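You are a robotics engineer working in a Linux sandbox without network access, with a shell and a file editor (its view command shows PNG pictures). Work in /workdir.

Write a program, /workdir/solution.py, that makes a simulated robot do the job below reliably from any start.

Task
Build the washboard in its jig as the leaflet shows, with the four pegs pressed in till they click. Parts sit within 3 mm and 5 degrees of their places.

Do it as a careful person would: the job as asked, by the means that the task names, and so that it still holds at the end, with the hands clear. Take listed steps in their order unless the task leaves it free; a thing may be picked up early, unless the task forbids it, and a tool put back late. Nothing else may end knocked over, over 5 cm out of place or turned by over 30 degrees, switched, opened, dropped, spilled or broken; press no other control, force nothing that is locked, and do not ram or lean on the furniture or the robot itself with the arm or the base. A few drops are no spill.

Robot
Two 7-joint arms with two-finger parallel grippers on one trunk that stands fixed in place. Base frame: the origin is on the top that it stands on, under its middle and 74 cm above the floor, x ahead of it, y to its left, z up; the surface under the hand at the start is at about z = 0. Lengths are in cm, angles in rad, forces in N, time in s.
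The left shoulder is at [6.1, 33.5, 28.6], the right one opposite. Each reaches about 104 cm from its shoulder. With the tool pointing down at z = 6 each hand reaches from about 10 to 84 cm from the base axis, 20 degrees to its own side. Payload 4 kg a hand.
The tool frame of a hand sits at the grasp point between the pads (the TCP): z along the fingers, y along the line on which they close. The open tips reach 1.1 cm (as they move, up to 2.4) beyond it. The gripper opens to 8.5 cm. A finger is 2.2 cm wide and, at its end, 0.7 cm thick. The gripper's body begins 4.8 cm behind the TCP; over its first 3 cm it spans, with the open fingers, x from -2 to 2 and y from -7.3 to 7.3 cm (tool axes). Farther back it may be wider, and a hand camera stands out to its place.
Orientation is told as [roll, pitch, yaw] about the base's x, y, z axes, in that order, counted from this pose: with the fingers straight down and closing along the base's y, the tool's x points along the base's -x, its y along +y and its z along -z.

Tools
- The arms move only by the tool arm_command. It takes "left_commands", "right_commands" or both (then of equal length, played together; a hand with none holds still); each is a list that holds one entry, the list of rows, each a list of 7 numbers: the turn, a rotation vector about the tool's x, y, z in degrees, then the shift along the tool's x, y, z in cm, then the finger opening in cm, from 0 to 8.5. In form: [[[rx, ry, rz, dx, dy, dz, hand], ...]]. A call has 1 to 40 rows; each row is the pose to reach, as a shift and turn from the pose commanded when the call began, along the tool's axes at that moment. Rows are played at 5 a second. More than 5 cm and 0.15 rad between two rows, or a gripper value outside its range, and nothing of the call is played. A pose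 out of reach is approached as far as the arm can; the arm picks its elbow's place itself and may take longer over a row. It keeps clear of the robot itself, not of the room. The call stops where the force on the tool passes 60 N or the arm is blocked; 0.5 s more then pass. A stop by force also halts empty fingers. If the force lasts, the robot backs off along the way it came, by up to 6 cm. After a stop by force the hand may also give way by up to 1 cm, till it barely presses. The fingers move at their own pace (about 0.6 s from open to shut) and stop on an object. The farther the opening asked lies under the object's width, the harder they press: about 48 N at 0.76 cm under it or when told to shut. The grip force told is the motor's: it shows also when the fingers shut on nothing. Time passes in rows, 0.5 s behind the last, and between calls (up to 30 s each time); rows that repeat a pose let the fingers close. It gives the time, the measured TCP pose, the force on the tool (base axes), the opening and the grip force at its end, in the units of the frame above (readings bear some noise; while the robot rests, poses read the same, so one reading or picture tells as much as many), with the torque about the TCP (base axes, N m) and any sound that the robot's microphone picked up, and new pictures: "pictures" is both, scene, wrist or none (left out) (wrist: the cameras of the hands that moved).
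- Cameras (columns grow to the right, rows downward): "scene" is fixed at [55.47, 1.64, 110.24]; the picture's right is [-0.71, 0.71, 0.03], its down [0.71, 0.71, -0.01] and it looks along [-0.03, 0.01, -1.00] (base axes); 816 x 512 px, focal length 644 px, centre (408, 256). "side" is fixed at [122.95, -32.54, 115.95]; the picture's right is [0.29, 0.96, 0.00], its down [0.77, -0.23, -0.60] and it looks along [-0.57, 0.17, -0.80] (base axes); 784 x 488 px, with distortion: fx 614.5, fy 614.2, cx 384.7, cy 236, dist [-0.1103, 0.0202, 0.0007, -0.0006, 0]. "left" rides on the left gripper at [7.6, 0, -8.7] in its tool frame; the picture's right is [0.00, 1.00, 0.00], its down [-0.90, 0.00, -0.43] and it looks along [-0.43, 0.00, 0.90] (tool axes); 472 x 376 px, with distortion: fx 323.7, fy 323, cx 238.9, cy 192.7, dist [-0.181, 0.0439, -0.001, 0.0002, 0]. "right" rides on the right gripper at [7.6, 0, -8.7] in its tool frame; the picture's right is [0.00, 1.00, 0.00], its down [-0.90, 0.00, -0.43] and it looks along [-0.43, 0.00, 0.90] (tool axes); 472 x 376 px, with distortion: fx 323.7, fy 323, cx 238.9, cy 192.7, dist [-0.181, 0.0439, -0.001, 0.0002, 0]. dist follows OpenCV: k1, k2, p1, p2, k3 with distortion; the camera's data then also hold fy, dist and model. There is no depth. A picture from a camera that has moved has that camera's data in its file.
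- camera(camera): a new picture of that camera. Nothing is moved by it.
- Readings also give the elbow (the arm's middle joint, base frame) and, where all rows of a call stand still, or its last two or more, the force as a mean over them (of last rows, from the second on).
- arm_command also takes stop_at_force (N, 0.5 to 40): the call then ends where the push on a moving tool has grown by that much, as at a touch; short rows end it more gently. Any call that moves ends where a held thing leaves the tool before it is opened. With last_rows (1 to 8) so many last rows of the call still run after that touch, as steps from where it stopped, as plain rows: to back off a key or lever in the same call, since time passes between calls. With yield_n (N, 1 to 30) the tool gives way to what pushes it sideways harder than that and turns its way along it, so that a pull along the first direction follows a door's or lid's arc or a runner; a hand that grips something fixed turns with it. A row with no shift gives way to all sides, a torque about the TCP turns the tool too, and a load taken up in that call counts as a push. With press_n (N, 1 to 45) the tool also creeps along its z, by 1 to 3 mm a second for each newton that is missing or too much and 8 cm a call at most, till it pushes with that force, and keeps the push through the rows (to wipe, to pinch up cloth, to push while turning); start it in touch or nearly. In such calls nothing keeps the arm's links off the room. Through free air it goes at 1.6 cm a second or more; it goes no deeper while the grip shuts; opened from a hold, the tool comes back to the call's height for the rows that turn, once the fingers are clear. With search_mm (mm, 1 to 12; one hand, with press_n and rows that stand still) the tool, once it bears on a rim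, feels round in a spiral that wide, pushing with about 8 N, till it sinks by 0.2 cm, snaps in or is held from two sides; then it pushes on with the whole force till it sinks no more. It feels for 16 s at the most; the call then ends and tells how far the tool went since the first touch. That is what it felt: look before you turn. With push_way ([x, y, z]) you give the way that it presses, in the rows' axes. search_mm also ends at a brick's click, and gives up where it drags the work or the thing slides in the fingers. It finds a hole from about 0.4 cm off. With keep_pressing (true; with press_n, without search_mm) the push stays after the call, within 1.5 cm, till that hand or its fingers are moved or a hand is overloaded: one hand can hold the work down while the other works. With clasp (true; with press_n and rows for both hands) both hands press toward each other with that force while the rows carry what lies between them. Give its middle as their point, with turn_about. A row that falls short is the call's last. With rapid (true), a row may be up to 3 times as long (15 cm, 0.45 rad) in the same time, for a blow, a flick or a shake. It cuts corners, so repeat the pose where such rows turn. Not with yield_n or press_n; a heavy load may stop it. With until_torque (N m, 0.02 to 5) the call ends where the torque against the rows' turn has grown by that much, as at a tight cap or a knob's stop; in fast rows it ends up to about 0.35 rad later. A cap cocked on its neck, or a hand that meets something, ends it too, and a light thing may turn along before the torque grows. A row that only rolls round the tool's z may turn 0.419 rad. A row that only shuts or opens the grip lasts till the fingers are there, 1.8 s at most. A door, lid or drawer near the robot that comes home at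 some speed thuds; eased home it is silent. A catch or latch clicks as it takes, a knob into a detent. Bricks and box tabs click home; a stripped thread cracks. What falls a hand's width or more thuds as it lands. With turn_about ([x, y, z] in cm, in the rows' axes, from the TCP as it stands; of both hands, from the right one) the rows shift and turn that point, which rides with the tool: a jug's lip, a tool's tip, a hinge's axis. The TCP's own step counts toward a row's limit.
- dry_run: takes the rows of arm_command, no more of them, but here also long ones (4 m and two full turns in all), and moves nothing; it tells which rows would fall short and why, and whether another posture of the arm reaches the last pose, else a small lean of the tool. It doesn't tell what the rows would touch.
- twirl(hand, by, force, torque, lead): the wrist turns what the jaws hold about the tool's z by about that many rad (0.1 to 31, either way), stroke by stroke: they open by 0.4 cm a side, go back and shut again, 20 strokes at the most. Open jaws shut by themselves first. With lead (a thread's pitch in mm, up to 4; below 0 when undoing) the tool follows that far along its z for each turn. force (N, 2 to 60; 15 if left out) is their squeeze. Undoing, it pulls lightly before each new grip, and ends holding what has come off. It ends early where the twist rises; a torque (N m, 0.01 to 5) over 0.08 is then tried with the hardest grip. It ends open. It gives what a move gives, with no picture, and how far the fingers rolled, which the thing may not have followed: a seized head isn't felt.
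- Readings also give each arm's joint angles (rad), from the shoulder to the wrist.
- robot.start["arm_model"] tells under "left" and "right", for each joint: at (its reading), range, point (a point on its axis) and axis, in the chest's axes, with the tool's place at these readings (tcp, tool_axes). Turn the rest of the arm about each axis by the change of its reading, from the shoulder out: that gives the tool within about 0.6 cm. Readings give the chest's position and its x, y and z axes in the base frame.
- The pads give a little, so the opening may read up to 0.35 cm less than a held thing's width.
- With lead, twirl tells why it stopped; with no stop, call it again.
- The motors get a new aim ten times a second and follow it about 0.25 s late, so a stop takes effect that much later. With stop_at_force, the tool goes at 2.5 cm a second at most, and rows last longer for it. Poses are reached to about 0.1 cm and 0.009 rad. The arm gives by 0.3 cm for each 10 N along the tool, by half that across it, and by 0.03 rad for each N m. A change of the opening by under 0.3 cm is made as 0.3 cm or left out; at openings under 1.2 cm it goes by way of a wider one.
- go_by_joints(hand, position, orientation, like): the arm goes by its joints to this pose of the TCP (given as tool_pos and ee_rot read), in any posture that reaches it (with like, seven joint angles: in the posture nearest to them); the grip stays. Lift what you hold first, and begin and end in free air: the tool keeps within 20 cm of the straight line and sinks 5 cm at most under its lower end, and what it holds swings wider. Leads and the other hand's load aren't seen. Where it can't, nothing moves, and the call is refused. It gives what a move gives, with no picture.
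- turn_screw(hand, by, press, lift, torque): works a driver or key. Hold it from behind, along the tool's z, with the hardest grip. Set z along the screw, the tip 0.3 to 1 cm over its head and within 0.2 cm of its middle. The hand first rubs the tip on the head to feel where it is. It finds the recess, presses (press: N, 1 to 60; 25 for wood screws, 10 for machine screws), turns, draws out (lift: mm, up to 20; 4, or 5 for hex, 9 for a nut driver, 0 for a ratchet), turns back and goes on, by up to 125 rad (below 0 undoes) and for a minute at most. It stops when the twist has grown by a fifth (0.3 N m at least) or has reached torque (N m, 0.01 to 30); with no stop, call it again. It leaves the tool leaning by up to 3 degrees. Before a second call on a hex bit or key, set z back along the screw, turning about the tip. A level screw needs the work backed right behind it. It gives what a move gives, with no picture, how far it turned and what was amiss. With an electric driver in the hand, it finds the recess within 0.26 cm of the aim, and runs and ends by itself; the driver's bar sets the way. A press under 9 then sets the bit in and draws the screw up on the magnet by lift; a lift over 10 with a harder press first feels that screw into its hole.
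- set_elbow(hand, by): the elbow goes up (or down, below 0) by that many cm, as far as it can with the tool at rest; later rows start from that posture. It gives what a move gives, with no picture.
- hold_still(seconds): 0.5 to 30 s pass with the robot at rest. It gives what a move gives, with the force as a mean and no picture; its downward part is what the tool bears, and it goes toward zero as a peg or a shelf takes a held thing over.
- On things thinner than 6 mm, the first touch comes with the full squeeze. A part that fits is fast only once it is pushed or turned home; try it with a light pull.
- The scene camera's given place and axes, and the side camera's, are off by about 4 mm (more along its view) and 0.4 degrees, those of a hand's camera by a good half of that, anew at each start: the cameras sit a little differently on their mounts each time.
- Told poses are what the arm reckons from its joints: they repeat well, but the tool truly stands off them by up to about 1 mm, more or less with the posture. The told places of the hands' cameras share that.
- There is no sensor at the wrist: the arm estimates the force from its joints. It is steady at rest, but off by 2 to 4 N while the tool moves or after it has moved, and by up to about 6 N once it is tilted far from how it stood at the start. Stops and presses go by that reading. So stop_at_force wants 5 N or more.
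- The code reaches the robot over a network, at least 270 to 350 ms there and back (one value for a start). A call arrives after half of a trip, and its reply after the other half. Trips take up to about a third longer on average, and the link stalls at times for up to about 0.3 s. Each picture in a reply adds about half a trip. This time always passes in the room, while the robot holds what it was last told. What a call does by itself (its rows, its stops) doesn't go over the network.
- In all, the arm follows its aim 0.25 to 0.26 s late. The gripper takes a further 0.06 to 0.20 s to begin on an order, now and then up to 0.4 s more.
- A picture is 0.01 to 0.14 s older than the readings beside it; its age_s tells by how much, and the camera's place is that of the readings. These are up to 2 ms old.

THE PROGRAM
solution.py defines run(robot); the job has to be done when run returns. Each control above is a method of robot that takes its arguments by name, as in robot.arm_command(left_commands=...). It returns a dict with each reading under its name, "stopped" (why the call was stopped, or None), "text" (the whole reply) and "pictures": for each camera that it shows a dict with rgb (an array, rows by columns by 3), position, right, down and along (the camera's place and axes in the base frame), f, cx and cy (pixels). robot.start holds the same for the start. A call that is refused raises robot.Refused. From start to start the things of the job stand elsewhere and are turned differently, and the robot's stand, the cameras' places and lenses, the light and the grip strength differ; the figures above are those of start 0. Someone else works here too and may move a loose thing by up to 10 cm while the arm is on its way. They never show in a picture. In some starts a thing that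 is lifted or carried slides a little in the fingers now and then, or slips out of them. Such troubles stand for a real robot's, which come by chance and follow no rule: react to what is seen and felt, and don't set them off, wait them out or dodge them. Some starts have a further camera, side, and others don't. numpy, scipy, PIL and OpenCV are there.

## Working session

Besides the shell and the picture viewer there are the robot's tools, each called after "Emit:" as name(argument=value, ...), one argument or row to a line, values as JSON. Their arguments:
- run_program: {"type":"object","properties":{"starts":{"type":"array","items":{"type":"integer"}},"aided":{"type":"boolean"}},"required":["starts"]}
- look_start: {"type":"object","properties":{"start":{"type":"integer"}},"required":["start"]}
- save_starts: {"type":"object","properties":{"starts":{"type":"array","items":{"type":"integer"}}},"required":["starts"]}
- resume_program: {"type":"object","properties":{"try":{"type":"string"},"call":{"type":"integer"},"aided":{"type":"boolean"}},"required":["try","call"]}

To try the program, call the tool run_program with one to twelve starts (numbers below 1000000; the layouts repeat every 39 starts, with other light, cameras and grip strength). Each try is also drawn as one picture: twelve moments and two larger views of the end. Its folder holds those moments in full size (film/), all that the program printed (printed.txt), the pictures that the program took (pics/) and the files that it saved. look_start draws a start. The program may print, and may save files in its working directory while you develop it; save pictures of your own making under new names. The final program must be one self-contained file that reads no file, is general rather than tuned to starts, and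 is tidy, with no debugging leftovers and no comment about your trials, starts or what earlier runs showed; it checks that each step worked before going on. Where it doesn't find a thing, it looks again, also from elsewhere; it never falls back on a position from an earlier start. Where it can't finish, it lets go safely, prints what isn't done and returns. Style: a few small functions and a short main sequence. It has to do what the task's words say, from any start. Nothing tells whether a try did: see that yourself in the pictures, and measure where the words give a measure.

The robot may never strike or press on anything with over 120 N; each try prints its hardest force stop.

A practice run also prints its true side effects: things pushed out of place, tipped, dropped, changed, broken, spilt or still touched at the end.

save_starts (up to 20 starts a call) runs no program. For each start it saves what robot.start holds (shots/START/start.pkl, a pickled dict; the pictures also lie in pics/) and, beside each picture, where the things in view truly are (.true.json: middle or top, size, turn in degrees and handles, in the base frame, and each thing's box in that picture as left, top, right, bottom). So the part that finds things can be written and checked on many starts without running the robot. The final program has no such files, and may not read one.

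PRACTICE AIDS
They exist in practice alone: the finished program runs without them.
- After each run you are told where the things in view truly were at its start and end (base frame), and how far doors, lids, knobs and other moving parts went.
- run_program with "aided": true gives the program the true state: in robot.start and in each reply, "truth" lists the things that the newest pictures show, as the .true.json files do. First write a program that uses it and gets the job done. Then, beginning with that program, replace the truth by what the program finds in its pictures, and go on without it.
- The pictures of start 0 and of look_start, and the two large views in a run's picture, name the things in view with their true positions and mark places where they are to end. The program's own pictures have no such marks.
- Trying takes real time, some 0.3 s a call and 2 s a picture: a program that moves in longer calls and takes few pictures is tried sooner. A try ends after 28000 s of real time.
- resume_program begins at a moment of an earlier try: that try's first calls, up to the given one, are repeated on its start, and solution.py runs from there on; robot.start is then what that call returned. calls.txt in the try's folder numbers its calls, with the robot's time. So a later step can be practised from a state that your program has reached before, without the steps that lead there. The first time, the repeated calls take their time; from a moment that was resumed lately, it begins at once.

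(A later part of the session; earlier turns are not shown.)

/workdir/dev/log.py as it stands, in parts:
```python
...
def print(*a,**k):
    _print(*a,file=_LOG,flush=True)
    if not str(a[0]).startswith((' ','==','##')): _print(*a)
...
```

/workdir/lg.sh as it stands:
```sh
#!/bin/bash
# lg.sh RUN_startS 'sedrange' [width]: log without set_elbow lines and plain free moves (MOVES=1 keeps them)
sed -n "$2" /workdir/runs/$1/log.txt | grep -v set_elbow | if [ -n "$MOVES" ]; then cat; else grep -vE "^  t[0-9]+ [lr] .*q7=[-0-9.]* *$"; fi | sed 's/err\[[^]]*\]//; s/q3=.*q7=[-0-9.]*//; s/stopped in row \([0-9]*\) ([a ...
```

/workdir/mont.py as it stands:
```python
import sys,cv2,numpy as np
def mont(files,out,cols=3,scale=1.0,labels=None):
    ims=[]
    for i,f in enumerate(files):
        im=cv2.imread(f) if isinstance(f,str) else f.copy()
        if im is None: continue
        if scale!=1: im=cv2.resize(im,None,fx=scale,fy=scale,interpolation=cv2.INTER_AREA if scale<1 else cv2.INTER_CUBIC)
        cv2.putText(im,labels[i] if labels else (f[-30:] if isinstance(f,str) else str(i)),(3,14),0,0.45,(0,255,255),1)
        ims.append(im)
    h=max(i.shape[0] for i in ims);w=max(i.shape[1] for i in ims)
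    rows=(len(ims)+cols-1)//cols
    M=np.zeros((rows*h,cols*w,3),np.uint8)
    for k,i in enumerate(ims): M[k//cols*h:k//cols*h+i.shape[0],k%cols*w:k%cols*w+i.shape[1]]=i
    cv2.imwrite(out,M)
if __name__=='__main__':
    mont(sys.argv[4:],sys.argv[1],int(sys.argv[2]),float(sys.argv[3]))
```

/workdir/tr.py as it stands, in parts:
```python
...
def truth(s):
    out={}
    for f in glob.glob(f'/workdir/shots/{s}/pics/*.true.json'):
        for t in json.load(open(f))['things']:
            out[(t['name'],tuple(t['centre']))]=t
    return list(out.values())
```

```bash
cd /workdir; cat showfit.py; cat t_inhand.py; ls runs/026_start56 | head -20; for s in 40 51 56 59 70; do echo == $s; cat runs/026_start$s/printed.txt | cut -c1-150 | head -20; done
```

```text
import sys,pickle,numpy as np,cv2,glob,os
from offline import *
def loadview(d,n):
    r=pickle.load(open(f'{d}/view{n:03d}.pkl','rb'));v=View(r['pic'],r['mount'],r['tool'],r['fingers']);v.pic=r['pic'];v.n=n;v.hand=r.get('hand');return v
def loadfits(d):
    F=[]
    with open(d+'/fits.pkl','rb') as f:
        while 1:
            try: x=pickle.load(f)
            except EOFError: return F
            F+=x if isinstance(x,list) else [x]
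def rundir(a):
    r,s=a.split('/') if '/' in a else (a,'*')
    return glob.glob(f'/workdir/runs/{r}_start{s}')[0]
def draw(v,items,z=2,im=None,crop=None):
    if im is None: im=cv2.resize(bgr(v.pic['rgb']),None,fx=z,fy=z,interpolation=cv2.INTER_CUBIC)
    P=[]
    for th,pose,boxes in items:
        _,e=sighting(v,th,pose,boxes)
        if not len(e): continue
        uv,n,w=nearest_edges(v,e,inv(v.pose)@pose,2);p=v.pixels(apply(pose,e[:,0]));P.append(p)
        for a,b,c in zip(p,uv,w):
            cv2.circle(im,tuple(((a+.5)*z*16-8).astype(int)),20,(0,255,0) if np.linalg.norm(a-b)<.8 and c>.2 else (255,0,255),-1,cv2.LINE_AA,4)
    if crop and P:
        P=np.concatenate(P);c=((P.min(0)+P.max(0))/2*z).astype(int);h=crop//2
        c=np.clip(c,h,np.array(im.shape[1::-1])-h);im=im[c[1]-h:c[1]+h,c[0]-h:c[0]+h]
    return im
if __name__=='__main__':
    # showfit.py zoom crop RUN/START:fit[+fit][@viewindex] ...
    z=float(sys.argv[1]);crop=int(sys.argv[2]);ims=[];L=[]
    for a in sys.argv[3:]:
        r,f=a.split(':');d=rundir(r);F=loadfits(d);f,_,vi=f.partition('@')
        fs=[F[int(k)-1] for k in f.split('+')]
        for n in ([fs[0]['views'][int(vi)]] if vi else fs[0]['views'][:3]):
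            ims.append(draw(loadview(d,n),[(Thing(f['kind'],f['pose']),f['pose'],f['boxes']) for f in fs],z,crop=crop));L.append(a+' v%d'%n)
    mont(ims,'/workdir/v/a.png',min(len(ims),max(1,1560//ims[0].shape[1])),1,L)
import re,glob,sys
for d in sorted(sum([glob.glob(f'runs/{r}_start*') for r in sys.argv[1:]],[])):
    try: L=open(d+'/log.txt').read().split('\n')
    except: continue
    touched=False;n=0;out=[];tot=0
    for l in L:
        if 'PICK' in l: n=0;bad=0
        if 'force on the tool changed' in l or 'press_n' in l: touched=True
        m=re.search(r'fit#(\d+) (.*?) INHAND.*sup ([\d.]+) .*delta \[(\S+) (\S+) (\S+) \| (\S+) (\S+) (\S+)\]',l)
        if m:
            n+=1;tot+=1;x,z,sw=float(m[4]),float(m[6]),float(m[8])
            if (abs(sw)>1.5 or abs(z)>.3 or abs(x)>.3) and not touched and n<9: out.append('#%s %s n%d s%s x%.1f z%.1f sw%.0f'%(m[1],m[2][:4],n,m[3],x,z,sw))
            if 'LOWER' in l or 1: touched=False
    print(d[5:],tot,'; '.join(out)[:700])
calls.txt
ck006.pkl
ck037.pkl
ck076.pkl
ck114.pkl
ck146.pkl
ck189.pkl
ck233.pkl
ck263.pkl
ck291.pkl
ck301.pkl
ck332.pkl
ck343.pkl
ck373.pkl
ck383.pkl
ck413.pkl
ck423.pkl
ck453.pkl
ck463.pkl
ck494.pkl
== 40
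the rail did not come up with the hand
there is no peg in the hole
what is to bear the peg is not where it was
what is to bear the peg is not where it was
what is to bear the peg is not where it was
the fingers met something beside the peg
the peg slipped out of the hand
there is no peg in the hole
the fingers met something beside the peg
the fingers met something beside the peg
the peg is not where it was
the fingers met something beside the peg
the fingers met something beside the peg
the fingers met something beside the peg
not in place: 4 x peg
== 51
the rail slipped out of the hand
the head board does not go into its place
the head board does not go into its place
the left arm was stopped over its place
the head board has turned in the hand
there is no head board that a hand can take to its place
there is no head board that a hand can take to its place
there is no head board that a hand can take to its place
there is no head board that a hand can take to its place
there is no head board that a hand can take to its place
there is no head board that a hand can take to its place
there is no head board that a hand can take to its place
the fingers missed the head board
there is no head board that a hand can take to its place
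there is no head board that a hand can take to its place
there is no head board that a hand can take to its place
not in place: 1 x leg, 1 x head board, 1 x ribbed panel, 4 x peg
== 56
the head board slipped out of the hand
there is no head board that a hand can take to its place
there is no head board that a hand can take to its place
there is no head board that a hand can take to its place
there is no head board that a hand can take to its place
there is no head board that a hand can take to its place
there is no head board that a hand can take to its place
there is no head board that a hand can take to its place
there is no head board that a hand can take to its place
there is no head board that a hand can take to its place
there is no head board that a hand can take to its place
there is no head board that a hand can take to its place
there is no head board that a hand can take to its place
there is no head board that a hand can take to its place
not in place: 1 x leg, 1 x head board, 1 x ribbed panel, 4 x peg
== 59
the rail did not come up with the hand
the rail slipped out of the hand
the rail is not where it was
the rail did not come up with the hand
there is no rail that a hand can take to its place
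the rail is not where it was
the rail does not sit in its place
there is no rail that a hand can take to its place
the rail is not where it was
there is no rail that a hand can take to its place
there is no rail that a hand can take to its place
there is no rail that a hand can take to its place
there is no rail that a hand can take to its place
there is no rail that a hand can take to its place
not in place: 1 x leg, 1 x rail, 1 x head board, 1 x ribbed panel, 4 x peg
== 70
the fingers met something beside the leg
there is no leg that a hand can take to its place
there is no leg that a hand can take to its place
there is no leg that a hand can take to its place
there is no leg that a hand can take to its place
there is no leg that a hand can take to its place
there is no leg that a hand can take to its place
there is no leg that a hand can take to its place
there is no leg that a hand can take to its place
there is no leg that a hand can take to its place
there is no leg that a hand can take to its place
there is no leg that a hand can take to its place
there is no leg that a hand can take to its place
there is no leg that a hand can take to its place
not in place: 2 x leg, 4 x rail, 1 x head board, 1 x ribbed panel, 4 x peg
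```

```bash
cd /workdir; for d in runs/0{16,17,18,19,20,21,22,23,24,26}_*; do f=$d/log.txt; [ -f $f ] || f=$d/printed.txt; n=$(grep -n -m3 -iE "slipped|left the (tool|hand)|no longer" $f | cut -c1-160 | tr '\n' '~'); [ -n "$n" ] && echo "$d $n"; done; grep -h "slipped" -B6 runs/026_start51/log.txt | cut -c1-260 | head -12
```

```text
runs/021_start6 44:the leg slipped out of the hand~
runs/022_start22 42:  t132 l n30 [51.22 -2.91 10.75 | lean 0.0 0.0 yaw 112.2] err[0.01 -1.32 -2.86|-0.1 -0.1 -22.0] F[-1.1, -0.9, 0.4] T[0.24, -0.5, 0.03] gap 0.00/30 q3=-0.9 q7~43:the leg slipped out of the hand~
runs/022_start6 42:  t136 l n10 [55.89 -2.70 10.87 | lean -0.1 -0.0 yaw 94.7] err[1.90 -6.51 -2.96|-0.0 -0.1 1.6] F[0.6, 0.2, 1.5] T[0.03, -0.02, -0.24] gap 0.00/38 q3=-0.7 q7=~43:the leg slipped out of the hand~
runs/022_start7 228:  t420 l n24 [52.44 29.00 30.49 | lean 0.1 2.0 yaw 90.1] err[-35.39 -3.14 2.10|-2.0 -0.3 0.1] F[0.3, -1.0, -0.1] T[0.14, -0.02, -0.08] gap 0.00/30 q3=-0.6 q~229:the head board slipped out of the hand~
runs/026_start40 1030:  t1743 r n9 [48.96 -20.77 24.49 | lean -0.2 0.0 yaw -134.9] err[-0.05 -0.06 0.00|-0.1 0.2 -0.0] F[-0.9, -0.1, 0.4] T[0.17, -0.26, -0.07] gap 0.00/33 q3=-0~1031:the peg slipped out of the hand~
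runs/026_start51 104:  t198 r n8 [50.08 -19.65 21.48 | lean 0.0 -0.3 yaw -104.7] err[-0.09 -0.06 0.05|0.2 -0.0 -0.2] F[1.1, -1.2, 0.2] T[0.19, 0.25, 0.11] gap 0.00/30 q3=-0.6 q7~105:the rail slipped out of the hand~
runs/026_start56 277:  t459 l n24 [50.99 12.32 32.69 | lean 0.5 0.9 yaw 90.0] err[-18.71 -1.58 0.08|-1.1 -0.5 -0.0] F[-1.0, 0.1, 0.8] T[-0.06, -0.06, 0.06] gap 0.00/31 q3=-0.2 q~278:the head board slipped out of the hand~
runs/026_start59 198:  t337 r n9 [58.10 -32.97 21.58 | lean 0.0 0.1 yaw -101.8] err[-1.78 5.03 -0.03|-0.0 0.1 -36.5] F[0.5, -0.5, 1.6] T[0.2, 0.02, -0.15] gap 0.00/31 q3=-0.0 q7~199:the rail slipped out of the hand~
  t189 r n8 [52.64 -36.22 18.59 | lean -0.1 -0.1 yaw 89.9] err[0.01 -0.02 -0.05|0.1 0.1 0.1] F[0.7, -1.0, -1.1] T[0.11, 0.21, -0.17] gap 2.41/41 q3=0.2 q7=-1.4 {'stop_at_force': 30} 
    fit#14 rail INHAND  views [28] sup 0.92 -> [52.61 -36.19 13.48 | -0.5 -0.4 89.9] delta [-0.03 0.00 0.04 | -0.0 0.0 0.0]
  t192 r n9 [51.87 -31.16 21.53 | lean 0.0 -0.2 yaw 140.4] err[0.01 0.01 -0.00|0.0 -0.0 -0.2] F[0.5, -1.3, -0.2] T[0.1, -0.05, 0.0] gap 2.41/41 q3=-0.0 q7=-0.7  
  t195 r n8 [50.97 -25.39 21.49 | lean -0.2 -0.2 yaw -162.0] err[-0.05 0.01 0.04|-0.1 -0.2 -0.3] F[-0.2, -0.4, -0.1] T[0.04, -0.02, 0.04] gap 2.41/41 q3=-0.3 q7=0.0  
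  t196 set_elbow right q3=-0.31 [50.97, -25.41, 21.51] [24.2, -34.29, 66.52] None right hand out of reach, approached as far as the arm can: row 1
  t198 r n8 [50.08 -19.65 21.48 | lean 0.0 -0.3 yaw -104.7] err[-0.09 -0.06 0.05|0.2 -0.0 -0.2] F[1.1, -1.2, 0.2] T[0.19, 0.25, 0.11] gap 0.00/30 q3=-0.6 q7=0.8  stopped in row 8 (right hand): the held thing left the tool; the commanded pose is now the measure
the rail slipped out of the hand
```

```bash
cd /workdir; cat t_pegplan.py; cat tr.py; OMP_NUM_THREADS=1 python3 - <<'E'
from tr import truth
import numpy as np
for s in (2,4,13,15,17,18,35):
    T=truth(s)
    tray=[t for t in T if t['name']=='rail board'][0]
    c=np.array(tray['centre']);y=np.radians(tray['yaw']);R=np.array([[np.cos(y),-np.sin(y),0],[np.sin(y),np.cos(y),0],[0,0,1]])
    print(s,'tray',c,tray['yaw'])
    for t in T:
        if t['name']=='peg': print('   ',np.round((np.array(t['centre'])-c*[1,1,0])@R,2),t['tilt'],round(t['yaw']-tray['yaw']),{k:v for k,v in t.items() if k not in('centre','tilt','yaw','name')})
E
```

```text
"""which lying pegs have no plan? every loose peg of every layout, with axis headings that do not intersect anything"""
from offline import *
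from multiprocessing import Pool
def setup(s):
    b=Bench(Fake(s));P=true_poses(s)
    for k,p,t in P:
        if k in('jig','leaflet','rail tray','leg tray'): b.things.append(Thing(k,p))
    jig=b.all('jig')[0];B=[Thing('leg',jig.pose@shift(z=z)) for z in (2,17)]+[Thing('rail',jig.pose@shift(x,z=9.5)) for x in MORTISES]
    B+=[Thing('head board',jig.pose@shift(-11.6,z=9.45)),Thing('ribbed panel',jig.pose@shift(3.75,z=9.45))]
    for t in B: t.built=True
    b.things+=B
    for a in b.arms: a.aim=b.lookout(a,0)
    return b,P,[Thing('hole',r.pose@shift(z=RAIL_END)) for r in b.all('rail')]
def job(s):
    b,P,holes=setup(s);out=[]
    for k,p,t in P:
        if k!='peg' or t['tilt']<5: continue
        res=''
        for yaw in ([t['yaw']+90*k for k in range(4)] if t['tilt']<170 else [0]):
            pose=frame(t['centre'])@turn(z=np.radians(yaw))@turn(y=np.radians(t['tilt']));pose=at_rest(pose,b.boxes());peg=Thing('peg',pose,True)
            pts=apply(pose,peg.shape.edges[:,0])
            if gaps(pts[None],0,b.boxes())[0]<-.12: res+='x';continue
            b.things.append(peg);hole=holes[s%4]
            seat=Seat("peg",[hole],lambda:hole.pose@shift(z=PEG_HALF-STARTED),AROUND,STARTED)
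            if plan(b,[peg],seat): res+='D'
            else:
                res+='L' if any(plan(b,[peg],r) for r in list(resting_places(b,peg))[:12:2]) else '-'
            b.things.remove(peg)
        out.append('%s t%d %s'%(apply(inv(b.all('rail tray')[0].pose),t['centre']).round(1).tolist() if '-' in res else '',t['tilt'],res))
    return '%d: '%s+' |'.join(out)
if __name__=='__main__':
    with Pool(2) as P:
        for o in P.imap(job,[int(a) for a in sys.argv[1:]] or range(39)): print(o,flush=True)
import json,pickle,glob,numpy as np
def truth(s):
    out={}
    for f in glob.glob(f'/workdir/shots/{s}/pics/*.true.json'):
        for t in json.load(open(f))['things']:
            out[(t['name'],tuple(t['centre']))]=t
    return list(out.values())
2 tray [ 49.5 -33.    1.5] 90.0
    [  1.4 -10.5   1.7] 90 -220 {'size': [1.9, 1.9, 2.4], 'foot_top_z': [0.6, 2.9], 'box': [31, 193, 44, 207]}
    [ 3.6 -3.2  2.2] 0 0 {'size': [1.9, 1.9, 2.4], 'foot_top_z': [1.0, 3.4], 'box': [29, 151, 43, 165]}
    [ 9.5 12.2  1. ] 90 -117 {'size': [1.9, 1.9, 2.4], 'foot_top_z': [0.0, 1.9], 'box': [50, 36, 67, 56]}
    [3.6 9.6 2.2] 0 0 {'size': [1.9, 1.9, 2.4], 'foot_top_z': [1.0, 3.4], 'box': [9, 61, 26, 77]}
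4 tray [ 49.5 -33.    1.5] 90.0
    [ 3.6 -9.6  2.2] 0 0 {'size': [1.9, 1.9, 2.4], 'foot_top_z': [1.0, 3.4], 'box': [-15, 150, 2, 166]}
    [-7.1 -3.9  1. ] 96 -207 {'size': [1.9, 1.9, 2.4], 'foot_top_z': [-0.2, 2.2]}
    [-0.8 13.8  1. ] 90 -269 {'size': [1.9, 1.9, 2.4], 'foot_top_z': [0.0, 1.9]}
    [3.6 9.6 2.2] 0 0 {'size': [1.9, 1.9, 2.4], 'foot_top_z': [1.0, 3.4]}
13 tray [ 49.5 -33.    1.5] 90.0
    [ 5.8 -9.3  1.8] 90 -72 {'size': [1.9, 1.9, 2.4], 'foot_top_z': [0.8, 2.7], 'box': [32, 145, 49, 165]}
    [ 8.9 -4.   1.2] 180 16 {'size': [1.9, 1.9, 2.4], 'foot_top_z': [0.0, 2.4], 'box': [46, 101, 65, 119]}
    [8.  3.6 1. ] 90 -117 {'size': [1.9, 1.9, 2.4], 'foot_top_z': [0.0, 1.9], 'box': [27, 36, 47, 60]}
    [3.6 9.6 2.2] 0 0 {'size': [1.9, 1.9, 2.4], 'foot_top_z': [1.0, 3.4]}
15 tray [ 49.5 -33.    1.5] 90.0
    [  1.4 -11.3   1.7] 90 -172 {'size': [1.9, 1.9, 2.4], 'foot_top_z': [0.6, 2.9], 'box': [70, 199, 83, 215]}
    [-6.9 -3.   1. ] 97 -223 {'size': [1.9, 1.9, 2.4], 'foot_top_z': [-0.2, 2.3], 'box': [11, 150, 21, 161]}
    [-2.1 14.1  1. ] 90 -139 {'size': [1.9, 1.9, 2.4], 'foot_top_z': [0.0, 1.9], 'box': [13, 30, 31, 49]}
    [3.6 9.6 2.2] 0 0 {'size': [1.9, 1.9, 2.4], 'foot_top_z': [1.0, 3.4], 'box': [51, 61, 68, 77]}
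17 tray [ 49.5 -33.    1.5] 90.0
    [  1.2 -11.5   1.8] 90 15 {'size': [1.9, 1.9, 2.4], 'foot_top_z': [0.8, 2.7], 'box': [-16, 164, 0, 179]}
    [ 7.6 -4.6  1.2] 117 11 {'size': [1.9, 1.9, 2.4], 'foot_top_z': [-0.3, 2.7], 'box': [9, 111, 30, 128]}
    [-8.1  4.8  1. ] 90 -14 {'size': [1.9, 1.9, 2.4], 'foot_top_z': [0.0, 1.9]}
    [3.6 9.6 2.2] 0 0 {'size': [1.9, 1.9, 2.4], 'foot_top_z': [1.0, 3.4]}
18 tray [ 49.5 -33.    1.5] 90.0
    [ 0.4 -4.2  1.8] 90 -218 {'size': [1.9, 1.9, 2.4], 'foot_top_z': [0.8, 2.7], 'box': [19, 152, 33, 168]}
    [ -7.2 -10.7   1. ] 96 -135 {'size': [1.9, 1.9, 2.4], 'foot_top_z': [-0.2, 2.2], 'box': [-8, 189, 0, 196]}
    [-9.2  3.2  1.2] 180 -159 {'size': [1.9, 1.9, 2.4], 'foot_top_z': [0.0, 2.4]}
    [3.6 9.6 2.2] 0 0 {'size': [1.9, 1.9, 2.4], 'foot_top_z': [1.0, 3.4], 'box': [12, 59, 29, 76]}
35 tray [ 65.4 -23.7   1.5] 135.0
    [ 3.61 -9.55  2.2 ] 0 0 {'size': [1.9, 1.9, 2.4], 'foot_top_z': [1.0, 3.4], 'box': [90, 222, 105, 238]}
    [ 7.21 -4.24  1.  ] 96 -39 {'size': [1.9, 1.9, 2.4], 'foot_top_z': [-0.2, 2.2], 'box': [77, 173, 93, 191]}
    [-8.49  4.24  1.  ] 90 -113 {'size': [1.9, 1.9, 2.4], 'foot_top_z': [0.0, 1.9]}
    [3.61 9.55 2.2 ] 0 0 {'size': [1.9, 1.9, 2.4], 'foot_top_z': [1.0, 3.4], 'box': [-15, 129, -7, 144]}
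```

```bash
cd /workdir; export OMP_NUM_THREADS=1; time python3 t_pegplan.py 2>&1 | cut -c1-200; cat offline.py
```

```text
0:  t90 DLLD | t90 DDDD
1:  t90 LDLD
2: [1.4, -10.5, 1.7] t90 -Lxx | t90 LDLL
3:  t90 LDLL | t90 LLDL | t90 LDDL
4:  t96 Lxxx | t90 DLLL
5:  t180 L | t90 LLLD
6: 
7:  t90 LxxD | t90 LLDL | t90 LDDD
8:  t90 LDDL | t90 DDDD | t90 DxxD
9:  t90 DDDL | t90 LDDL
10:  t90 DDDD | t90 DLLL
11:  t90 LLLL | t90 DDDD | t90 LLLL
12: 
13:  t90 Lxxx | t180 L | t90 LLLL
14:  t90 DDDL | t90 LDDL
15:  t90 DDLL | t97 xxxx | t90 LLLL
16:  t90 LDLD | t90 DDDD
17:  t90 LLDD | t117 LLLL | t90 LLDL
18: [0.4, -4.2, 1.8] t90 ---- | t96 LxxL | t180 L
19:  t90 LxxL |[-3.7, 13.2, 1.0] t90 -L-L
20:  t90 DLxx | t90 DLDD | t90 DDDD
21:  t90 LLLL | t90 LDLL | t90 LLLD
22:  t90 DDLL | t90 LLLL
23:  t90 DLLL | t90 DLLL | t90 LLDD
24:  t90 DLLD | t90 DDLL | t90 LDDD
25:  t90 DDDD | t90 DDDD | t90 DDDD
26:  t90 LDLL | t90 DLLL | t90 LLLL
27:  t90 LLLL | t90 LLLL | t90 LDLD
28:  t90 LLLD | t90 DDDD | t90 LDLD
29:  t90 LLLL | t90 LLLL
30:  t90 DLLL | t90 LDLL | t90 LDLL
31:  t90 DDDD
32:  t90 DDLL
33:  t90 LLLL
34:  t90 DDDD | t90 DDDD
35:  t96 LLxx | t90 DLLD
36:  t90 DLLD | t90 LDDL | t90 LLDL
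37:  t90 DxLL
38:  t90 LLDL
"""dev helpers: the program's code in a namespace + fake robot from saved starts"""
import sys,pickle,numpy as np,cv2,glob,os,time
exec(''.join(open(f).read() for f in sorted(glob.glob('/workdir/src/[0-9]*.py'))))
from tr import truth
from mont import mont
np.set_printoptions(precision=2,suppress=True,linewidth=200)
class Fake:
    Refused=Exception
    def __init__(s,n): s.start=pickle.load(open(f'/workdir/shots/{n%39}/start.pkl','rb'))
NAMES={'washboard jig':'jig','washboard leg':'leg','washboard rail':'rail','washboard leaflet':'leaflet','rail board':'rail tray','leg board':'leg tray'}
def true_poses(s):
    out=[]
    for t in truth(s%39):
        k=NAMES.get(t['name'],t['name']);c=list(t['centre'])
        if k in('jig','leaflet','rail tray','leg tray','panel board','pen pot'): c[2]=0
        out.append((k,level(*c,np.radians(t['yaw'])),t))
    return out
def bgr(im): return np.clip(im,0,255).astype(np.uint8)[:,:,::-1].copy()
def survey_views(d,tag='survey',mounts=None):
    V=[]
    for r in pickle.load(open(d+'/survey.pkl','rb')):
        if tag in (None,r['tag']):
            v=View(r['pic'],mounts[r['hand']] if mounts else np.eye(4),r['tool'],placed(r['tool'],finger_boxes(r['gap'])));v.hand=r['hand'];v.pic=r['pic'];V.append(v)
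    return V
def calib(views,things,others=[],verbose=False):
    x=np.zeros(6+3*len(things))
    def poses(x): return [t.pose@level(*x[6+3*k:8+3*k],0,x[8+3*k]) for k,t in enumerate(things)]
    for reaches in ((6,4),(3,2),(2,2)):
        P=poses(x)
        for v in views: v.pose=v.told@twist(x[:6])
        items=[(v,k,sighting(v,t,P[k],[b for o in things+others if o is not t for b in o.boxes()])) for v in views for k,t in enumerate(things)]
        items=[i for i in items if len(i[2][1])>10]
        def pf(x):
            M=twist(x[:6]);P=poses(x)
            return [inv(v.told@M)@P[k] for v,k,_ in items]
        x,sup=align([i[2] for i in items],pf,[.25]*3+[.005]*3+[.3,.3,.03]*len(things),x,reaches)
    return x,sup
real	2m58.641s
user	5m33.080s
sys	0m2.018s
```

```bash
cd /workdir; for s in 39 40 44 46 47 50 51 56 59; do echo "== $s"; awk '/#### put_in leg/{c++} c==1' runs/026_start$s/log.txt | awk '/#### put_in rail/{exit} 1' | grep -E "LOWER|EASE|settled" | cut -c1-140; done; ./lg.sh 026_start47 '1,90p' 200 | sed -n '20,80p'
```

```text
== 39
    settled miss [ 0.    0.01  0.01  0.02  0.02 -0.03] feet [ 52.15 -15.67   2.46  31.06   5.66   2.42]
    LOWER leg to 0.70 True heights [0.56 0.55]
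    LOWER leg to 0.00 True heights [-0.04  0.05]
== 40
    settled miss [ 0.02  0.02 -0.02  0.02  0.02 -0.01] feet [ 46.06 -17.88   2.43  46.02  12.12   2.44]
    LOWER leg to 0.70 True heights [0.57 0.79]
    LOWER leg to 0.00 True heights [ 0.06 -0.02]
== 44
== 46
    settled miss [ 0.02  0.02 -0.04 -0.04  0.02 -0.  ] feet [ 46.06 -18.1    2.4   46.    11.9    2.44]
    LOWER leg to 0.70 True heights [0.62 0.62]
    LOWER leg to 0.00 True heights [0.08 0.11]
== 47
    settled miss [ 0.01 -0.02  0.08  0.03 -0.01 -0.1 ] feet [ 52.44 -15.62   2.55  31.28   5.65   2.37]
    LOWER leg to 0.70 True heights [0.73 0.5 ]
    LOWER leg to 0.00 False heights [0.68 0.13]
    EASE leg False heights [0.68 0.12]
    settled miss [ 0.03 -0.01  0.05  0.02 -0.02 -0.03] feet [ 52.45 -15.61   2.52  31.27   5.63   2.44]
    LOWER leg to 0.70 True heights [0.72 0.39]
    LOWER leg to 0.00 False heights [0.73 0.14]
    EASE leg False heights [0.69 0.16]
    settled miss [ 0.01 -0.02  0.09 -0.01 -0.04  0.1 ] feet [ 52.43 -15.64   2.56  31.26   5.63   2.56]
    LOWER leg to 0.70 True heights [0.72 0.45]
    LOWER leg to 0.00 False heights [0.69 0.16]
    EASE leg False heights [0.67 0.18]
    settled miss [ 0.02  0.03 -0.06  0.    0.01  0.02] feet [ 52.37 -15.66   2.4   31.35   5.75   2.48]
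    LOWER leg to 0.70 True heights [0.4  0.62]
    LOWER leg to 0.00 True heights [-0.04  0.08]
== 50
    settled miss [-0.01 -0.    0.01 -0.01 -0.   -0.  ] feet [ 47.73  10.1    2.46  42.27 -19.4    2.45]
    LOWER leg to 0.70 True heights [0.45 0.88]
    LOWER leg to 0.00 False heights [0.09 0.83]
    EASE leg True heights [-0.    0.05]
== 51
    settled miss [-0.05  0.02 -0.   -0.04  0.02  0.05] feet [ 45.94 -18.04   2.45  46.04  11.96   2.5 ]
    LOWER leg to 0.70 True heights [0.02 0.05]
    LOWER leg to 0.00 True heights [0.01 0.04]
== 56
    settled miss [ 0.    0.06 -0.03  0.1   0.06 -0.09] feet [ 45.84 -17.85   2.42  46.02  12.15   2.36]
    LOWER leg to 0.70 True heights [0.55 0.8 ]
    LOWER leg to 0.00 True heights [-0.02  0.01]
== 59
    settled miss [-0.01 -0.01  0.1  -0.01 -0.01 -0.01] feet [ 46.02 -18.94   2.55  42.37  10.84   2.44]
    LOWER leg to 0.70 True heights [0.62 0.48]
    LOWER leg to 0.00 True heights [-0.06  0.1 ]
== checkpoint 36 []
#### put_in leg
 fit#1 leg BEST sup 0.74 -> [54.24 7.69 1.81 | 0.2 0.7 128.4] delta [0.08 0.04 -0.02 | 0.8 0.0 -0.1]
 PICK leg left slant 0 w4.4 [54.24 7.69 1.81 | 0.2 0.7 128.4] [54.25 7.70 3.46 | lean -0.5 0.4 yaw 128.4]
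 fit#2 leg sup 0.85 -> [54.24 7.69 1.81 | 0.2 0.7 128.4] delta [0.00 -0.00 -0.00 | 0.0 0.0 0.0]
 t133 l n18 [54.23 7.72 3.38 | lean -0.1 0.4 yaw 128.3] F[0.7, -0.8, -0.1] gap 4.45/0 {sf10} 
 fit#3 leg INHAND sup 0.80 -> [54.35 7.74 1.82 | 0.1 1.0 128.5] delta [0.03 0.00 -0.00 | -0.0 -0.0 0.1]
 t138 l n8 [54.30 7.70 7.45 | lean -0.6 0.3 yaw 128.4] F[0.4, -0.5, -2.3] gap 3.20/45 {sf30} 
 fit#4 leg INHAND sup 0.82 -> [54.34 7.72 5.70 | 0.1 1.0 128.5] delta [0.01 0.01 -0.09 | -0.0 -0.0 0.0]
 fit#5 jig sup 0.83 -> [41.84 -4.97 0.01 | -0.0 0.0 134.9] delta [-0.00 -0.01 -0.00 | 0.0 -0.0 -0.0]
 fit#6 leg INHAND sup 0.77 -> [39.16 -7.75 6.30 | 0.6 0.2 135.1] delta [0.00 -0.01 0.06 | 0.0 -0.3 -0.0]
 fit#7 leg INHAND sup 0.88 -> [41.97 -5.01 5.75 | 0.1 -0.1 135.1] delta [0.00 0.00 0.01 | 0.0 -0.1 0.0]
 settled miss [ 0.01 -0.02 0.08 0.03 -0.01 -0.1 ] feet [ 52.44 -15.62 2.55 31.28 5.65 2.37]
 t155 l n10 [41.84 -5.00 4.24 | lean -0.7 -0.7 yaw 134.8] F[0.0, 0.1, -1.3] gap 3.20/46 {sf8} 
 fit#8 leg INHAND sup 0.71 -> [41.88 -4.95 2.60 | -0.7 0.5 134.9] delta [0.01 -0.00 0.02 | 0.0 0.0 -0.0]
 LOWER leg to 0.70 True heights [0.73 0.5 ]
 t156 l n3 [41.84 -5.02 4.02 | lean -0.7 -0.5 yaw 134.8] F[-3.2, 4.4, 13.7] gap 3.20/45 {sf18} 
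 fit#9 leg INHAND sup 0.64 -> [41.90 -4.96 2.43 | -1.1 0.7 134.9] delta [-0.00 -0.00 0.01 | 0.0 0.8 0.0]
 LOWER leg to 0.00 False heights [0.68 0.13]
 t163 l n24 [41.84 -5.02 3.99 | lean -0.4 -0.3 yaw 134.8] F[-3.3, 4.5, 16.9] gap 3.20/45 {'press_n': 18 
 fit#10 leg INHAND sup 0.70 -> [41.90 -4.95 2.43 | -1.3 0.8 134.9] delta [-0.00 -0.00 0.03 | 0.0 0.3 -0.0]
 EASE leg False heights [0.68 0.12]
 settled miss [ 0.03 -0.01 0.05 0.02 -0.02 -0.03] feet [ 52.45 -15.61 2.52 31.27 5.63 2.44]
 t178 l n10 [41.88 -5.04 4.16 | lean 0.3 -0.3 yaw 134.9] F[0.7, 1.4, -0.4] gap 3.20/46 {sf8} 
```

```bash
cd /workdir; grep -n "#### \|^[a-z]" runs/026_start51/log.txt | head -30 | cut -c1-80 | tr '\n' ';'; echo; awk '/#### put_in head board/{c++} c==1' runs/026_start51/log.txt | grep -v set_elbow | grep -E "fit#|LOWER|EASE|TOUCH|force on the tool|press_n|^[a-z]" | sed 's/err\[[^]]*\]//; s/q3=.*q7=[-0-9.]*//; s/stopped in row \([0-9]*\) ([a-z]* hand): the force on the tool changed.*/TOUCH \1/; s/views \[[^]]*\]//; s/ T\[[^]]*\]//; s/  */ /g' | cut -c1-150 | head -44
```

```text
8:#### survey;46:#### put_in leg;87:#### put_in rail;105:the rail slipped out of the hand;113:#### survey;151:#### put_in rail;192:#### put_in rail;233:#### put_in rail;278:#### put_in rail;325:#### put_in head board;618:the head board does not go into its place;811:the head board does not go into its place;821:#### survey;856:#### put_in head board;901:the left arm was stopped over its place;909:the head board has turned in the hand;923:#### survey;959:#### put_in head board;969:there is no head board that a hand can take to its place;975:#### survey;1008:#### put_in head board;1013:there is no head board that a hand can take to its place;1018:#### survey;1052:#### put_in head board;1057:there is no head board that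 a hand can take to its place;1062:#### survey;1097:#### put_in head board;1102:there is no head board that a hand can take to its place;1107:#### survey;1141:#### put_in head board;
 fit#67 head board BEST sup 0.91 -> [52.27 29.51 7.28 | 1.5 1.5 95.1] delta [-0.07 0.06 0.01 | 0.0 -0.0 -0.0]
 fit#68 head board sup 0.86 -> [52.26 29.55 7.28 | 1.5 1.5 95.3] delta [-0.01 0.05 0.00 | 0.0 0.0 0.2]
 fit#69 head board INHAND sup 0.76 -> [52.20 29.52 7.23 | 1.4 1.3 95.3] delta [0.03 0.00 0.00 | -0.0 0.0 -0.1]
 fit#70 head board INHAND sup 1.00 -> [52.20 29.49 10.39 | 1.6 1.3 95.2] delta [-0.12 0.02 -0.84 | 0.1 -0.1 -0.1]
 fit#71 rail sup 0.73 -> [45.97 -18.28 9.50 | -0.0 -0.0 90.0] delta [-0.13 -0.12 0.00 | 0.0 -0.0 0.1]
 fit#72 rail sup 0.77 -> [46.04 -11.08 9.50 | -0.0 -0.0 89.7] delta [-0.02 0.02 -0.00 | -0.0 0.0 0.1]
 fit#73 head board INHAND sup 0.79 -> [40.96 -12.88 27.36 | 0.3 -0.0 88.1] delta [-0.01 -0.00 0.03 | -0.1 -0.0 0.0]
 fit#74 head board INHAND sup 0.87 -> [43.48 -11.70 26.83 | 0.3 -0.1 89.4] delta [-0.00 -0.00 0.01 | 0.0 0.0 -0.0]
 fit#75 head board INHAND sup 0.78 -> [45.97 -14.80 21.80 | -0.1 0.1 89.3] delta [-0.03 0.00 0.03 | -0.0 0.2 -0.0]
 LOWER head board to 12.40 True heights [12.42 12.41]
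 fit#76 head board INHAND sup 1.00 -> [46.03 -15.50 9.93 | -3.9 4.1 89.3] delta [-0.27 -0.06 0.33 | 0.2 5.1 0.1]
 LOWER head board to 0.00 False heights [0.87 0.23]
 t648 l n24 [46.17 -14.70 15.83 | lean -0.6 -0.1 yaw 89.5] F[-2.6, 4.2, 17.9] gap 0.61/39 {'press_n': 18, 'push_way': [-0.00791818896126591, -0.000246
 fit#77 head board INHAND sup 1.00 -> [46.18 -15.51 9.94 | -4.0 4.2 89.3] delta [0.03 0.00 0.00 | -0.0 -0.3 0.0]
 EASE head board False heights [0.86 0.21]
 t662 l n30 [45.84 -14.35 30.52 | lean 4.5 -0.3 yaw 89.6] F[-0.6, -0.5, -0.4] gap 0.61/40 {'stop_at_force': 8} TOUCH 8
 fit#78 head board INHAND sup 0.91 -> [45.82 -14.54 24.51 | 0.5 -0.6 89.3] delta [0.07 0.04 -0.07 | 0.1 -0.9 -0.2]
 LOWER head board to 12.40 False heights [15.03 15.12]
 fit#79 rail sup 0.79 -> [45.94 -18.27 9.50 | -0.0 -0.0 90.8] delta [0.01 0.02 -0.00 | -0.0 -0.0 0.7]
 fit#80 rail sup 0.80 -> [46.01 -11.02 9.50 | -0.0 -0.0 89.9] delta [0.06 0.03 0.00 | -0.0 0.0 0.2]
 fit#81 head board INHAND sup 0.83 -> [40.23 -11.95 27.32 | 0.4 -0.3 89.2] delta [0.06 0.01 -0.05 | 0.0 -0.4 -0.0]
 fit#82 head board INHAND sup 0.82 -> [42.86 -10.62 26.78 | 0.4 -0.1 89.6] delta [0.07 -0.00 -0.05 | -0.2 -0.4 0.0]
 t691 l n29 [45.92 -14.53 30.54 | lean 3.2 -0.1 yaw 89.7] F[0.4, 0.9, 0.0] gap 0.61/40 {'stop_at_force': 8} TOUCH 8
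 fit#83 head board INHAND sup 0.83 -> [45.88 -14.54 24.39 | 0.6 -0.7 89.4] delta [0.08 0.00 -0.06 | -0.1 -0.6 -0.0]
 LOWER head board to 12.40 False heights [14.87 14.98]
 t704 l n30 [45.92 -14.45 30.59 | lean 1.9 -0.1 yaw 88.1] F[-0.7, 0.0, -0.5] gap 0.61/40 {'stop_at_force': 8} TOUCH 9
 fit#84 head board INHAND sup 0.83 -> [45.85 -14.53 24.39 | -0.1 0.2 87.8] delta [0.04 0.00 -0.03 | -0.0 -0.3 -0.0]
 LOWER head board to 12.40 False heights [14.96 14.94]
 t718 l n30 [45.98 -14.64 30.61 | lean 2.1 0.2 yaw 91.5] F[-0.7, 0.5, 1.3] gap 0.61/39 {'stop_at_force': 8} TOUCH 9
 fit#85 head board INHAND sup 0.88 -> [45.95 -14.76 24.41 | -0.2 0.3 91.1] delta [-0.05 -0.00 0.04 | -0.1 0.4 0.0]
 LOWER head board to 12.40 False heights [15.03 14.99]
 t727 l n29 [45.82 -14.54 30.59 | lean 2.6 0.1 yaw 89.6] F[-0.5, -0.4, 0.2] gap 0.61/40 {'stop_at_force': 8} TOUCH 9
 fit#86 head board INHAND sup 0.83 -> [45.76 -14.55 24.34 | 0.6 -0.3 89.2] delta [0.06 0.01 -0.05 | 0.2 -0.4 -0.0]
 LOWER head board to 12.40 False heights [14.9 14.97]
 t738 l n29 [45.86 -14.70 30.57 | lean 2.1 0.0 yaw 90.0] F[-1.0, -0.5, 0.1] gap 0.61/39 {'stop_at_force': 8} TOUCH 9
 fit#87 head board INHAND sup 0.87 -> [45.82 -14.75 24.35 | -0.0 -0.1 89.7] delta [0.00 -0.01 -0.00 | -0.1 0.0 0.0]
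 LOWER head board to 12.40 False heights [14.91 14.92]
 fit#88 head board INHAND sup 1.00 -> [45.94 -14.81 21.70 | 0.2 -0.4 89.5] delta [0.03 0.00 -0.02 | 0.0 -0.3 -0.0]
 LOWER head board to 12.40 True heights [12.23 12.28]
 fit#89 head board INHAND sup 1.00 -> [45.98 -15.49 10.03 | -3.7 3.6 89.7] delta [-0.26 -0.01 0.32 | 0.0 4.4 0.3]
 LOWER head board to 0.00 False heights [0.88 0.3 ]
 t774 l n24 [46.20 -14.85 15.90 | lean 1.2 -0.2 yaw 89.8] F[-2.3, 1.4, 17.3] gap 0.61/39 {'press_n': 18, 'push_way': [0.03579446401690623, -0.00110421
 fit#90 head board INHAND sup 1.00 -> [46.15 -15.50 9.96 | -3.8 3.5 89.7] delta [0.02 -0.00 -0.02 | 0.0 -0.3 0.0]
 EASE head board False heights [0.85 0.28]
```

```bash
cd /workdir; grep -E "FOUND|^[a-z]|PICK|SETDOWN|BEST" runs/026_start59/log.txt | sed 's/views \[[^]]*\]//; s/  */ /g' | cut -c1-170 | sed -n '14,62p'; for s in 39 40 44 46 47 50; do grep -h "LOWER peg" runs/026_start$s/log.txt | head -6| awk '{printf "%s %s; ", $5,$7}'; echo; done
```

```text
 fit#1 leg BEST sup 0.75 -> [57.32 -4.62 1.79 | -0.3 -0.3 94.5] delta [-0.00 -0.01 -0.04 | 0.3 -0.2 0.0]
 PICK leg left slant 0 w4.4 [57.32 -4.62 1.79 | -0.3 -0.3 94.5] [57.31 -4.62 3.45 | lean 0.0 -0.4 yaw 94.6]
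 fit#11 rail BEST sup 0.93 -> [52.55 -35.26 9.40 | -0.2 0.0 92.9] delta [0.05 0.05 0.00 | -0.1 0.1 -0.3]
 PICK rail right slant 0 w3.6 [52.55 -35.26 9.40 | -0.2 0.0 92.9] [52.54 -35.25 14.54 | lean -0.1 -0.1 yaw 92.9]
 fit#21 rail BEST sup 0.81 -> [58.95 -34.97 9.41 | -0.3 0.2 92.6] delta [0.02 0.05 0.01 | 0.0 0.3 -0.8]
 PICK rail right slant 0 w3.6 [58.95 -34.97 9.41 | -0.3 0.2 92.6] [58.94 -34.95 14.54 | lean -0.3 -0.1 yaw 92.6]
the rail did not come up with the hand
 fit#37 rail BEST sup 0.82 -> [58.88 -34.87 9.55 | -0.1 0.1 92.7] delta [0.01 0.00 -0.01 | 0.1 0.2 -0.1]
 PICK rail right slant 0 w3.6 [58.88 -34.87 9.55 | -0.1 0.1 92.7] [58.88 -34.86 14.68 | lean -0.1 0.0 yaw -87.3]
the rail slipped out of the hand
 FOUND rail fallen [46.15 -34.39 6.79 | 1.3 -0.4 -13.2] axis [-0.01 -0.02 1. ] score/odds [(2.46, 1.0)]
 fit#52 rail BEST sup 0.88 -> [46.22 -35.56 6.44 | 0.2 -0.2 92.7] delta [0.33 -1.13 -0.32 | -0.5 1.2 105.9]
 fit#53 rail BEST sup 0.81 -> [46.20 -35.58 9.41 | 0.3 -0.1 92.9] delta [0.02 -0.02 0.01 | 0.2 -0.3 0.7]
 fit#54 rail BEST sup 0.91 -> [39.75 -35.88 9.40 | -0.1 -0.0 92.8] delta [0.06 0.08 -0.00 | -0.0 0.1 0.6]
 PICK rail right slant 0 w3.6 [39.75 -35.88 9.40 | -0.1 -0.0 92.8] [39.74 -35.87 14.53 | lean -0.1 -0.1 yaw 92.8]
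 fit#64 rail BEST sup 0.24 -> [46.08 -35.56 6.27 | -0.4 0.0 96.3] delta [0.00 0.14 -0.18 | -0.2 0.5 3.5]
the rail is not where it was
 NOTFOUND rail 1 
 FOUND rail fallen [59.36 -44.17 2.29 | -62.9 62.7 78.3] axis [-0.05 0.98 0.17] score/odds [(2.72, 1.0)]
 fit#85 rail BEST sup 0.82 -> [59.36 -44.16 2.30 | -63.9 61.0 76.3] delta [-0.00 -0.01 0.01 | 0.0 -0.1 -2.5]
 PICK rail right slant 45 w3.6 [59.36 -44.16 2.30 | -63.9 61.0 76.3] [59.19 -40.88 3.89 | lean -35.2 -1.6 yaw -86.8]
the rail did not come up with the hand
 NOTFOUND rail 1 
 NOTFOUND rail 1 
 NOTFOUND rail 1 
 fit#122 rail BEST sup 0.89 -> [46.12 -35.57 9.41 | -0.2 -0.0 92.6] delta [0.02 0.07 -0.00 | -0.0 0.1 -0.3]
 PICK rail right slant 0 w3.6 [46.12 -35.57 9.41 | -0.2 -0.0 92.6] [46.11 -35.56 14.54 | lean -0.1 -0.1 yaw 92.6]
there is no rail that a hand can take to its place
 FOUND rail fallen [45.46 -21.84 13.19 | 1.3 -1.1 106.5] axis [ 0.01 -0.03 1. ] score/odds [(2.8, 1.0)]
 fit#141 rail BEST sup 0.22 -> [45.35 -21.33 14.67 | -5.0 6.9 144.5] delta [0.56 -0.04 1.47 | 2.6 7.6 38.2]
the rail is not where it was
 NOTFOUND rail 1 
 FOUND rail fallen [59.46 -44.20 2.29 | -63.2 62.1 77.5] axis [-0.05 0.98 0.17] score/odds [(2.72, 1.0)]
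 fit#160 rail BEST sup 0.84 -> [59.44 -44.20 2.29 | -63.8 61.1 76.2] delta [0.01 0.02 -0.00 | 0.1 0.0 -1.6]
 PICK rail right slant 45 w3.6 [59.44 -44.20 2.29 | -63.8 61.1 76.2] [59.28 -40.92 3.88 | lean -35.2 -1.5 yaw 93.0]
 SETDOWN rail [57.64 -4.55 9.19 | 0.0 -0.0 94.5]
 fit#165 rail BEST sup 0.43 -> [57.62 -4.59 9.23 | -0.1 -0.0 94.5] delta [0.00 0.05 -0.06 | -0.1 0.2 0.0]
 PICK rail left slant 0 w3.6 [57.62 -4.59 9.23 | -0.1 -0.0 94.5] [57.61 -4.59 14.37 | lean -0.1 -0.1 yaw 94.5]
the rail does not sit in its place
 NOTFOUND rail 1 
 NOTFOUND rail 1 
 NOTFOUND rail 1 
there is no rail that a hand can take to its place
 FOUND rail fallen [45.85 -23.92 8.28 | 16.1 -1.0 2.4] axis [-0.01 -0.28 0.96] score/odds [(3.0, 1.0)]
 fit#254 rail BEST sup 0.17 -> [45.96 -23.93 8.52 | 5.0 -21.1 145.0] delta [0.11 0.06 0.24 | -0.3 -0.3 144.0]
the rail is not where it was
 NOTFOUND rail 1 
 NOTFOUND rail 1 
 NOTFOUND rail 1 
True [0.18]; True [0.18]; True [0.13]; True [0.23]; 
False [0.26]; False [0.27]; True [-0.1]; True [-0.16]; 
True [0.14]; True [0.04]; True [0.09]; True [0.11]; 
True [0.09]; True [0.15]; True [0.06]; False [0.26]; True [0.21]; 
True [0.07]; True [0.22]; True [0.16]; True [0.03]; 
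True [0.12]; True [0.12]; True [0.24]; True [0.24]; 
```

```bash
cd /workdir; cat t_survey.py; grep -nE "NOTFOUND|FOUND|checkpoint|#### survey" runs/026_start59/log.txt | cut -c1-150 | sed -n '16,60p'; sed -n '/PICK rail right slant 45/,/did not come up/p' runs/026_start59/log.txt | grep -v set_elbow | head -22 | sed 's/err\[[^]]*\]//; s/q3=.*q7=[-0-9.]*//; s/views \[[^]]*\]//; s/  */ /g' | cut -c1-170 | tail -14
```

```text
"""offline: first survey (views 1-10) of a run, then a later survey if info.pkl has one"""
from showfit import *
from multiprocessing import Pool
import offline
def run_survey(b,d,ns):
    V=[loadview(d,n) for n in ns];calls=[0]
    def vf(arm,poses): calls[0]+=1;return [v for v in V if v.hand==arm.hand]
    b.views_from=vf
    for a in b.arms: a.mount=[inv(v.told)@v.pose for v in V if v.hand==a.hand][0]
    t0=time.time();survey(b);return ' %.0fs x%d'%(time.time()-t0,calls[0]//2)
def report(b,T):
    out=[]
    for t in b.things:
        c=[u for u in T if NAMES.get(u['name'],u['name']).replace('panel board','panel tray')==t.kind]
        if not c: out.append(t.kind+'?');continue
        u=min(c,key=lambda u:norm(t.pose[:2,3]-u['centre'][:2]));e=norm(t.pose[:2,3]-u['centre'][:2])
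        if t.fallen or e>(.3 if t.kind!='leaflet' else 5): out.append('%s%s e%.1f'%(t.kind,'*'*t.fallen,e))
    return ' '.join(out)+' missing %s'%[k for k in SHAPES if k not in('hole','peg') and b.missing(k)]
def job(r):
    d=rundir(r);s=int(r.split('/')[1]);f=Fake(s);b=Bench(f)
    v=loadview(d,1);w=loadview(d,6)
    import offline
    _c=offline.calibrate;offline.calibrate=lambda *a:None
    out=r+run_survey(b,d,range(1,11))+' '+report(b,truth(s))
    if os.path.exists(d+'/info.pkl'):
        I=pickle.load(open(d+'/info.pkl','rb'))
        out+='\n    later'+run_survey(b,d,I['survey'])+' '+report(b,I['truth'])
    offline.calibrate=_c
    return out
if __name__=='__main__':
    with Pool(2) as P:
        for o in P.imap(job,sys.argv[1:]): print(o,flush=True)
45:== checkpoint 37 []
87:== checkpoint 76 ['leg']
127:== checkpoint 113 ['rail']
147:== checkpoint 130 ['rail']
148:#### survey
183:== checkpoint 160 ['rail']
206:== checkpoint 180 ['rail']
207:#### survey
238:  FOUND rail fallen [46.15 -34.39 6.79 | 1.3 -0.4 -13.2] axis [-0.01 -0.02  1.  ] score/odds [(2.46, 1.0)]
241:== checkpoint 209 ['rail']
294:== checkpoint 263 ['rail']
303:== checkpoint 271 ['rail']
304:#### survey
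337:  NOTFOUND rail 1 views [89, 90, 91, 92, 93, 94, 95, 96, 97, 98]
370:  FOUND rail fallen [59.36 -44.17 2.29 | -62.9 62.7 78.3] axis [-0.05  0.98  0.17] score/odds [(2.72, 1.0)]
373:== checkpoint 335 ['rail']
403:== checkpoint 365 ['rail']
404:#### survey
437:  NOTFOUND rail 1 views [117, 118, 119, 120, 121, 122, 123, 124, 125, 126]
476:  NOTFOUND rail 1 views [127, 128, 129, 130, 131, 132, 133, 134, 135, 136]
515:  NOTFOUND rail 1 views [137, 138, 139, 140, 141, 142, 143, 144, 145, 146]
518:== checkpoint 472 ['rail']
557:== checkpoint 508 ['rail']
565:== checkpoint 513 ['rail']
566:#### survey
596:  FOUND rail fallen [45.46 -21.84 13.19 | 1.3 -1.1 106.5] axis [ 0.01 -0.03  1.  ] score/odds [(2.8, 1.0)]
599:== checkpoint 543 ['rail']
609:== checkpoint 552 ['rail']
610:#### survey
642:  NOTFOUND rail 1 views [173, 174, 175, 176, 177, 178, 179, 180, 181, 182]
675:  FOUND rail fallen [59.46 -44.20 2.29 | -63.2 62.1 77.5] axis [-0.05  0.98  0.17] score/odds [(2.72, 1.0)]
678:== checkpoint 617 ['rail']
965:== checkpoint 858 ['rail']
966:#### survey
996:  NOTFOUND rail 1 views [261, 262, 263, 264, 265, 266, 267, 268, 269, 270]
1033:  NOTFOUND rail 1 views [271, 272, 273, 274, 275, 276, 277, 278, 279, 280]
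1071:  NOTFOUND rail 1 views [281, 282, 283, 284, 285, 286, 287, 288, 289, 290]
1074:== checkpoint 963 ['rail']
1080:== checkpoint 966 ['rail']
1081:#### survey
1112:  FOUND rail fallen [45.85 -23.92 8.28 | 16.1 -1.0 2.4] axis [-0.01 -0.28  0.96] score/odds [(3.0, 1.0)]
1115:== checkpoint 997 ['rail']
1127:== checkpoint 1008 ['rail']
1128:#### survey
1158:  NOTFOUND rail 1 views [304, 305, 306, 307, 308, 309, 310, 311, 312, 313]
 fit#87 rail INHAND sup 0.62 -> [59.38 -43.80 3.01 | -73.0 69.8 70.2] delta [-0.26 -0.07 0.21 | 0.1 -12.2 -0.4]
 t752 r n9 [59.31 -40.77 7.98 | lean -35.4 -1.6 yaw -86.8] F[0.4, -1.1, 0.9] T[0.07, 0.0, -0.28] gap 2.40/39 {'stop_at_force': 30} 
 fit#88 rail INHAND sup 0.30 -> [59.53 -44.08 6.67 | -65.7 62.6 75.1] delta [0.23 0.07 -0.03 | 0.0 9.8 0.3]
 t754 r n2 [59.24 -40.84 9.87 | lean -35.4 -1.7 yaw -86.7] F[-1.2, -1.3, 0.7] T[0.2, -0.21, -0.07] gap 2.40/38 
 fit#89 rail INHAND sup 0.30 -> [59.38 -44.12 8.54 | -65.1 62.8 74.7] delta [0.23 0.02 -0.04 | 0.0 9.9 -0.4]
 t756 r n2 [59.27 -40.76 11.92 | lean -35.4 -1.7 yaw -86.7] F[-0.4, -0.4, 0.4] T[-0.06, -0.05, -0.28] gap 2.40/39 
 fit#90 rail INHAND sup 0.29 -> [59.48 -44.06 10.59 | -65.1 62.6 74.9] delta [0.23 0.04 -0.06 | 0.0 10.2 -0.2]
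 t764 r n27 [59.30 -40.86 3.95 | lean -35.3 -1.6 yaw -86.8] F[-1.0, -1.5, 1.7] T[-0.01, -0.22, 0.02] gap 2.40/39 {'stop_at_force': 8} 
 t766 r n3 [59.30 -40.81 3.86 | lean -35.1 -1.7 yaw -86.8] F[-0.6, -2.2, 1.1] T[0.22, -0.14, -0.04] gap 3.60/0 
 t768 r n4 [59.27 -40.86 9.88 | lean -35.1 -1.7 yaw -86.9] F[-0.8, -1.6, 1.0] T[0.16, -0.22, -0.1] gap 3.60/0 
the rail did not come up with the hand
 PICK rail right slant 45 w3.6 [59.44 -44.20 2.29 | -63.8 61.1 76.2] [59.28 -40.92 3.88 | lean -35.2 -1.5 yaw 93.0]
 t1418 r n3 [58.97 -49.77 14.44 | lean 0.0 0.0 yaw 150.2] F[-0.2, -0.9, 1.8] T[0.23, -0.14, 0.03] gap 3.64/0 
 t1421 r n12 [59.30 -42.35 14.42 | lean -29.7 -1.4 yaw 101.8] F[0.2, -1.7, 1.3] T[0.12, -0.07, -0.2] gap 3.64/0 
```

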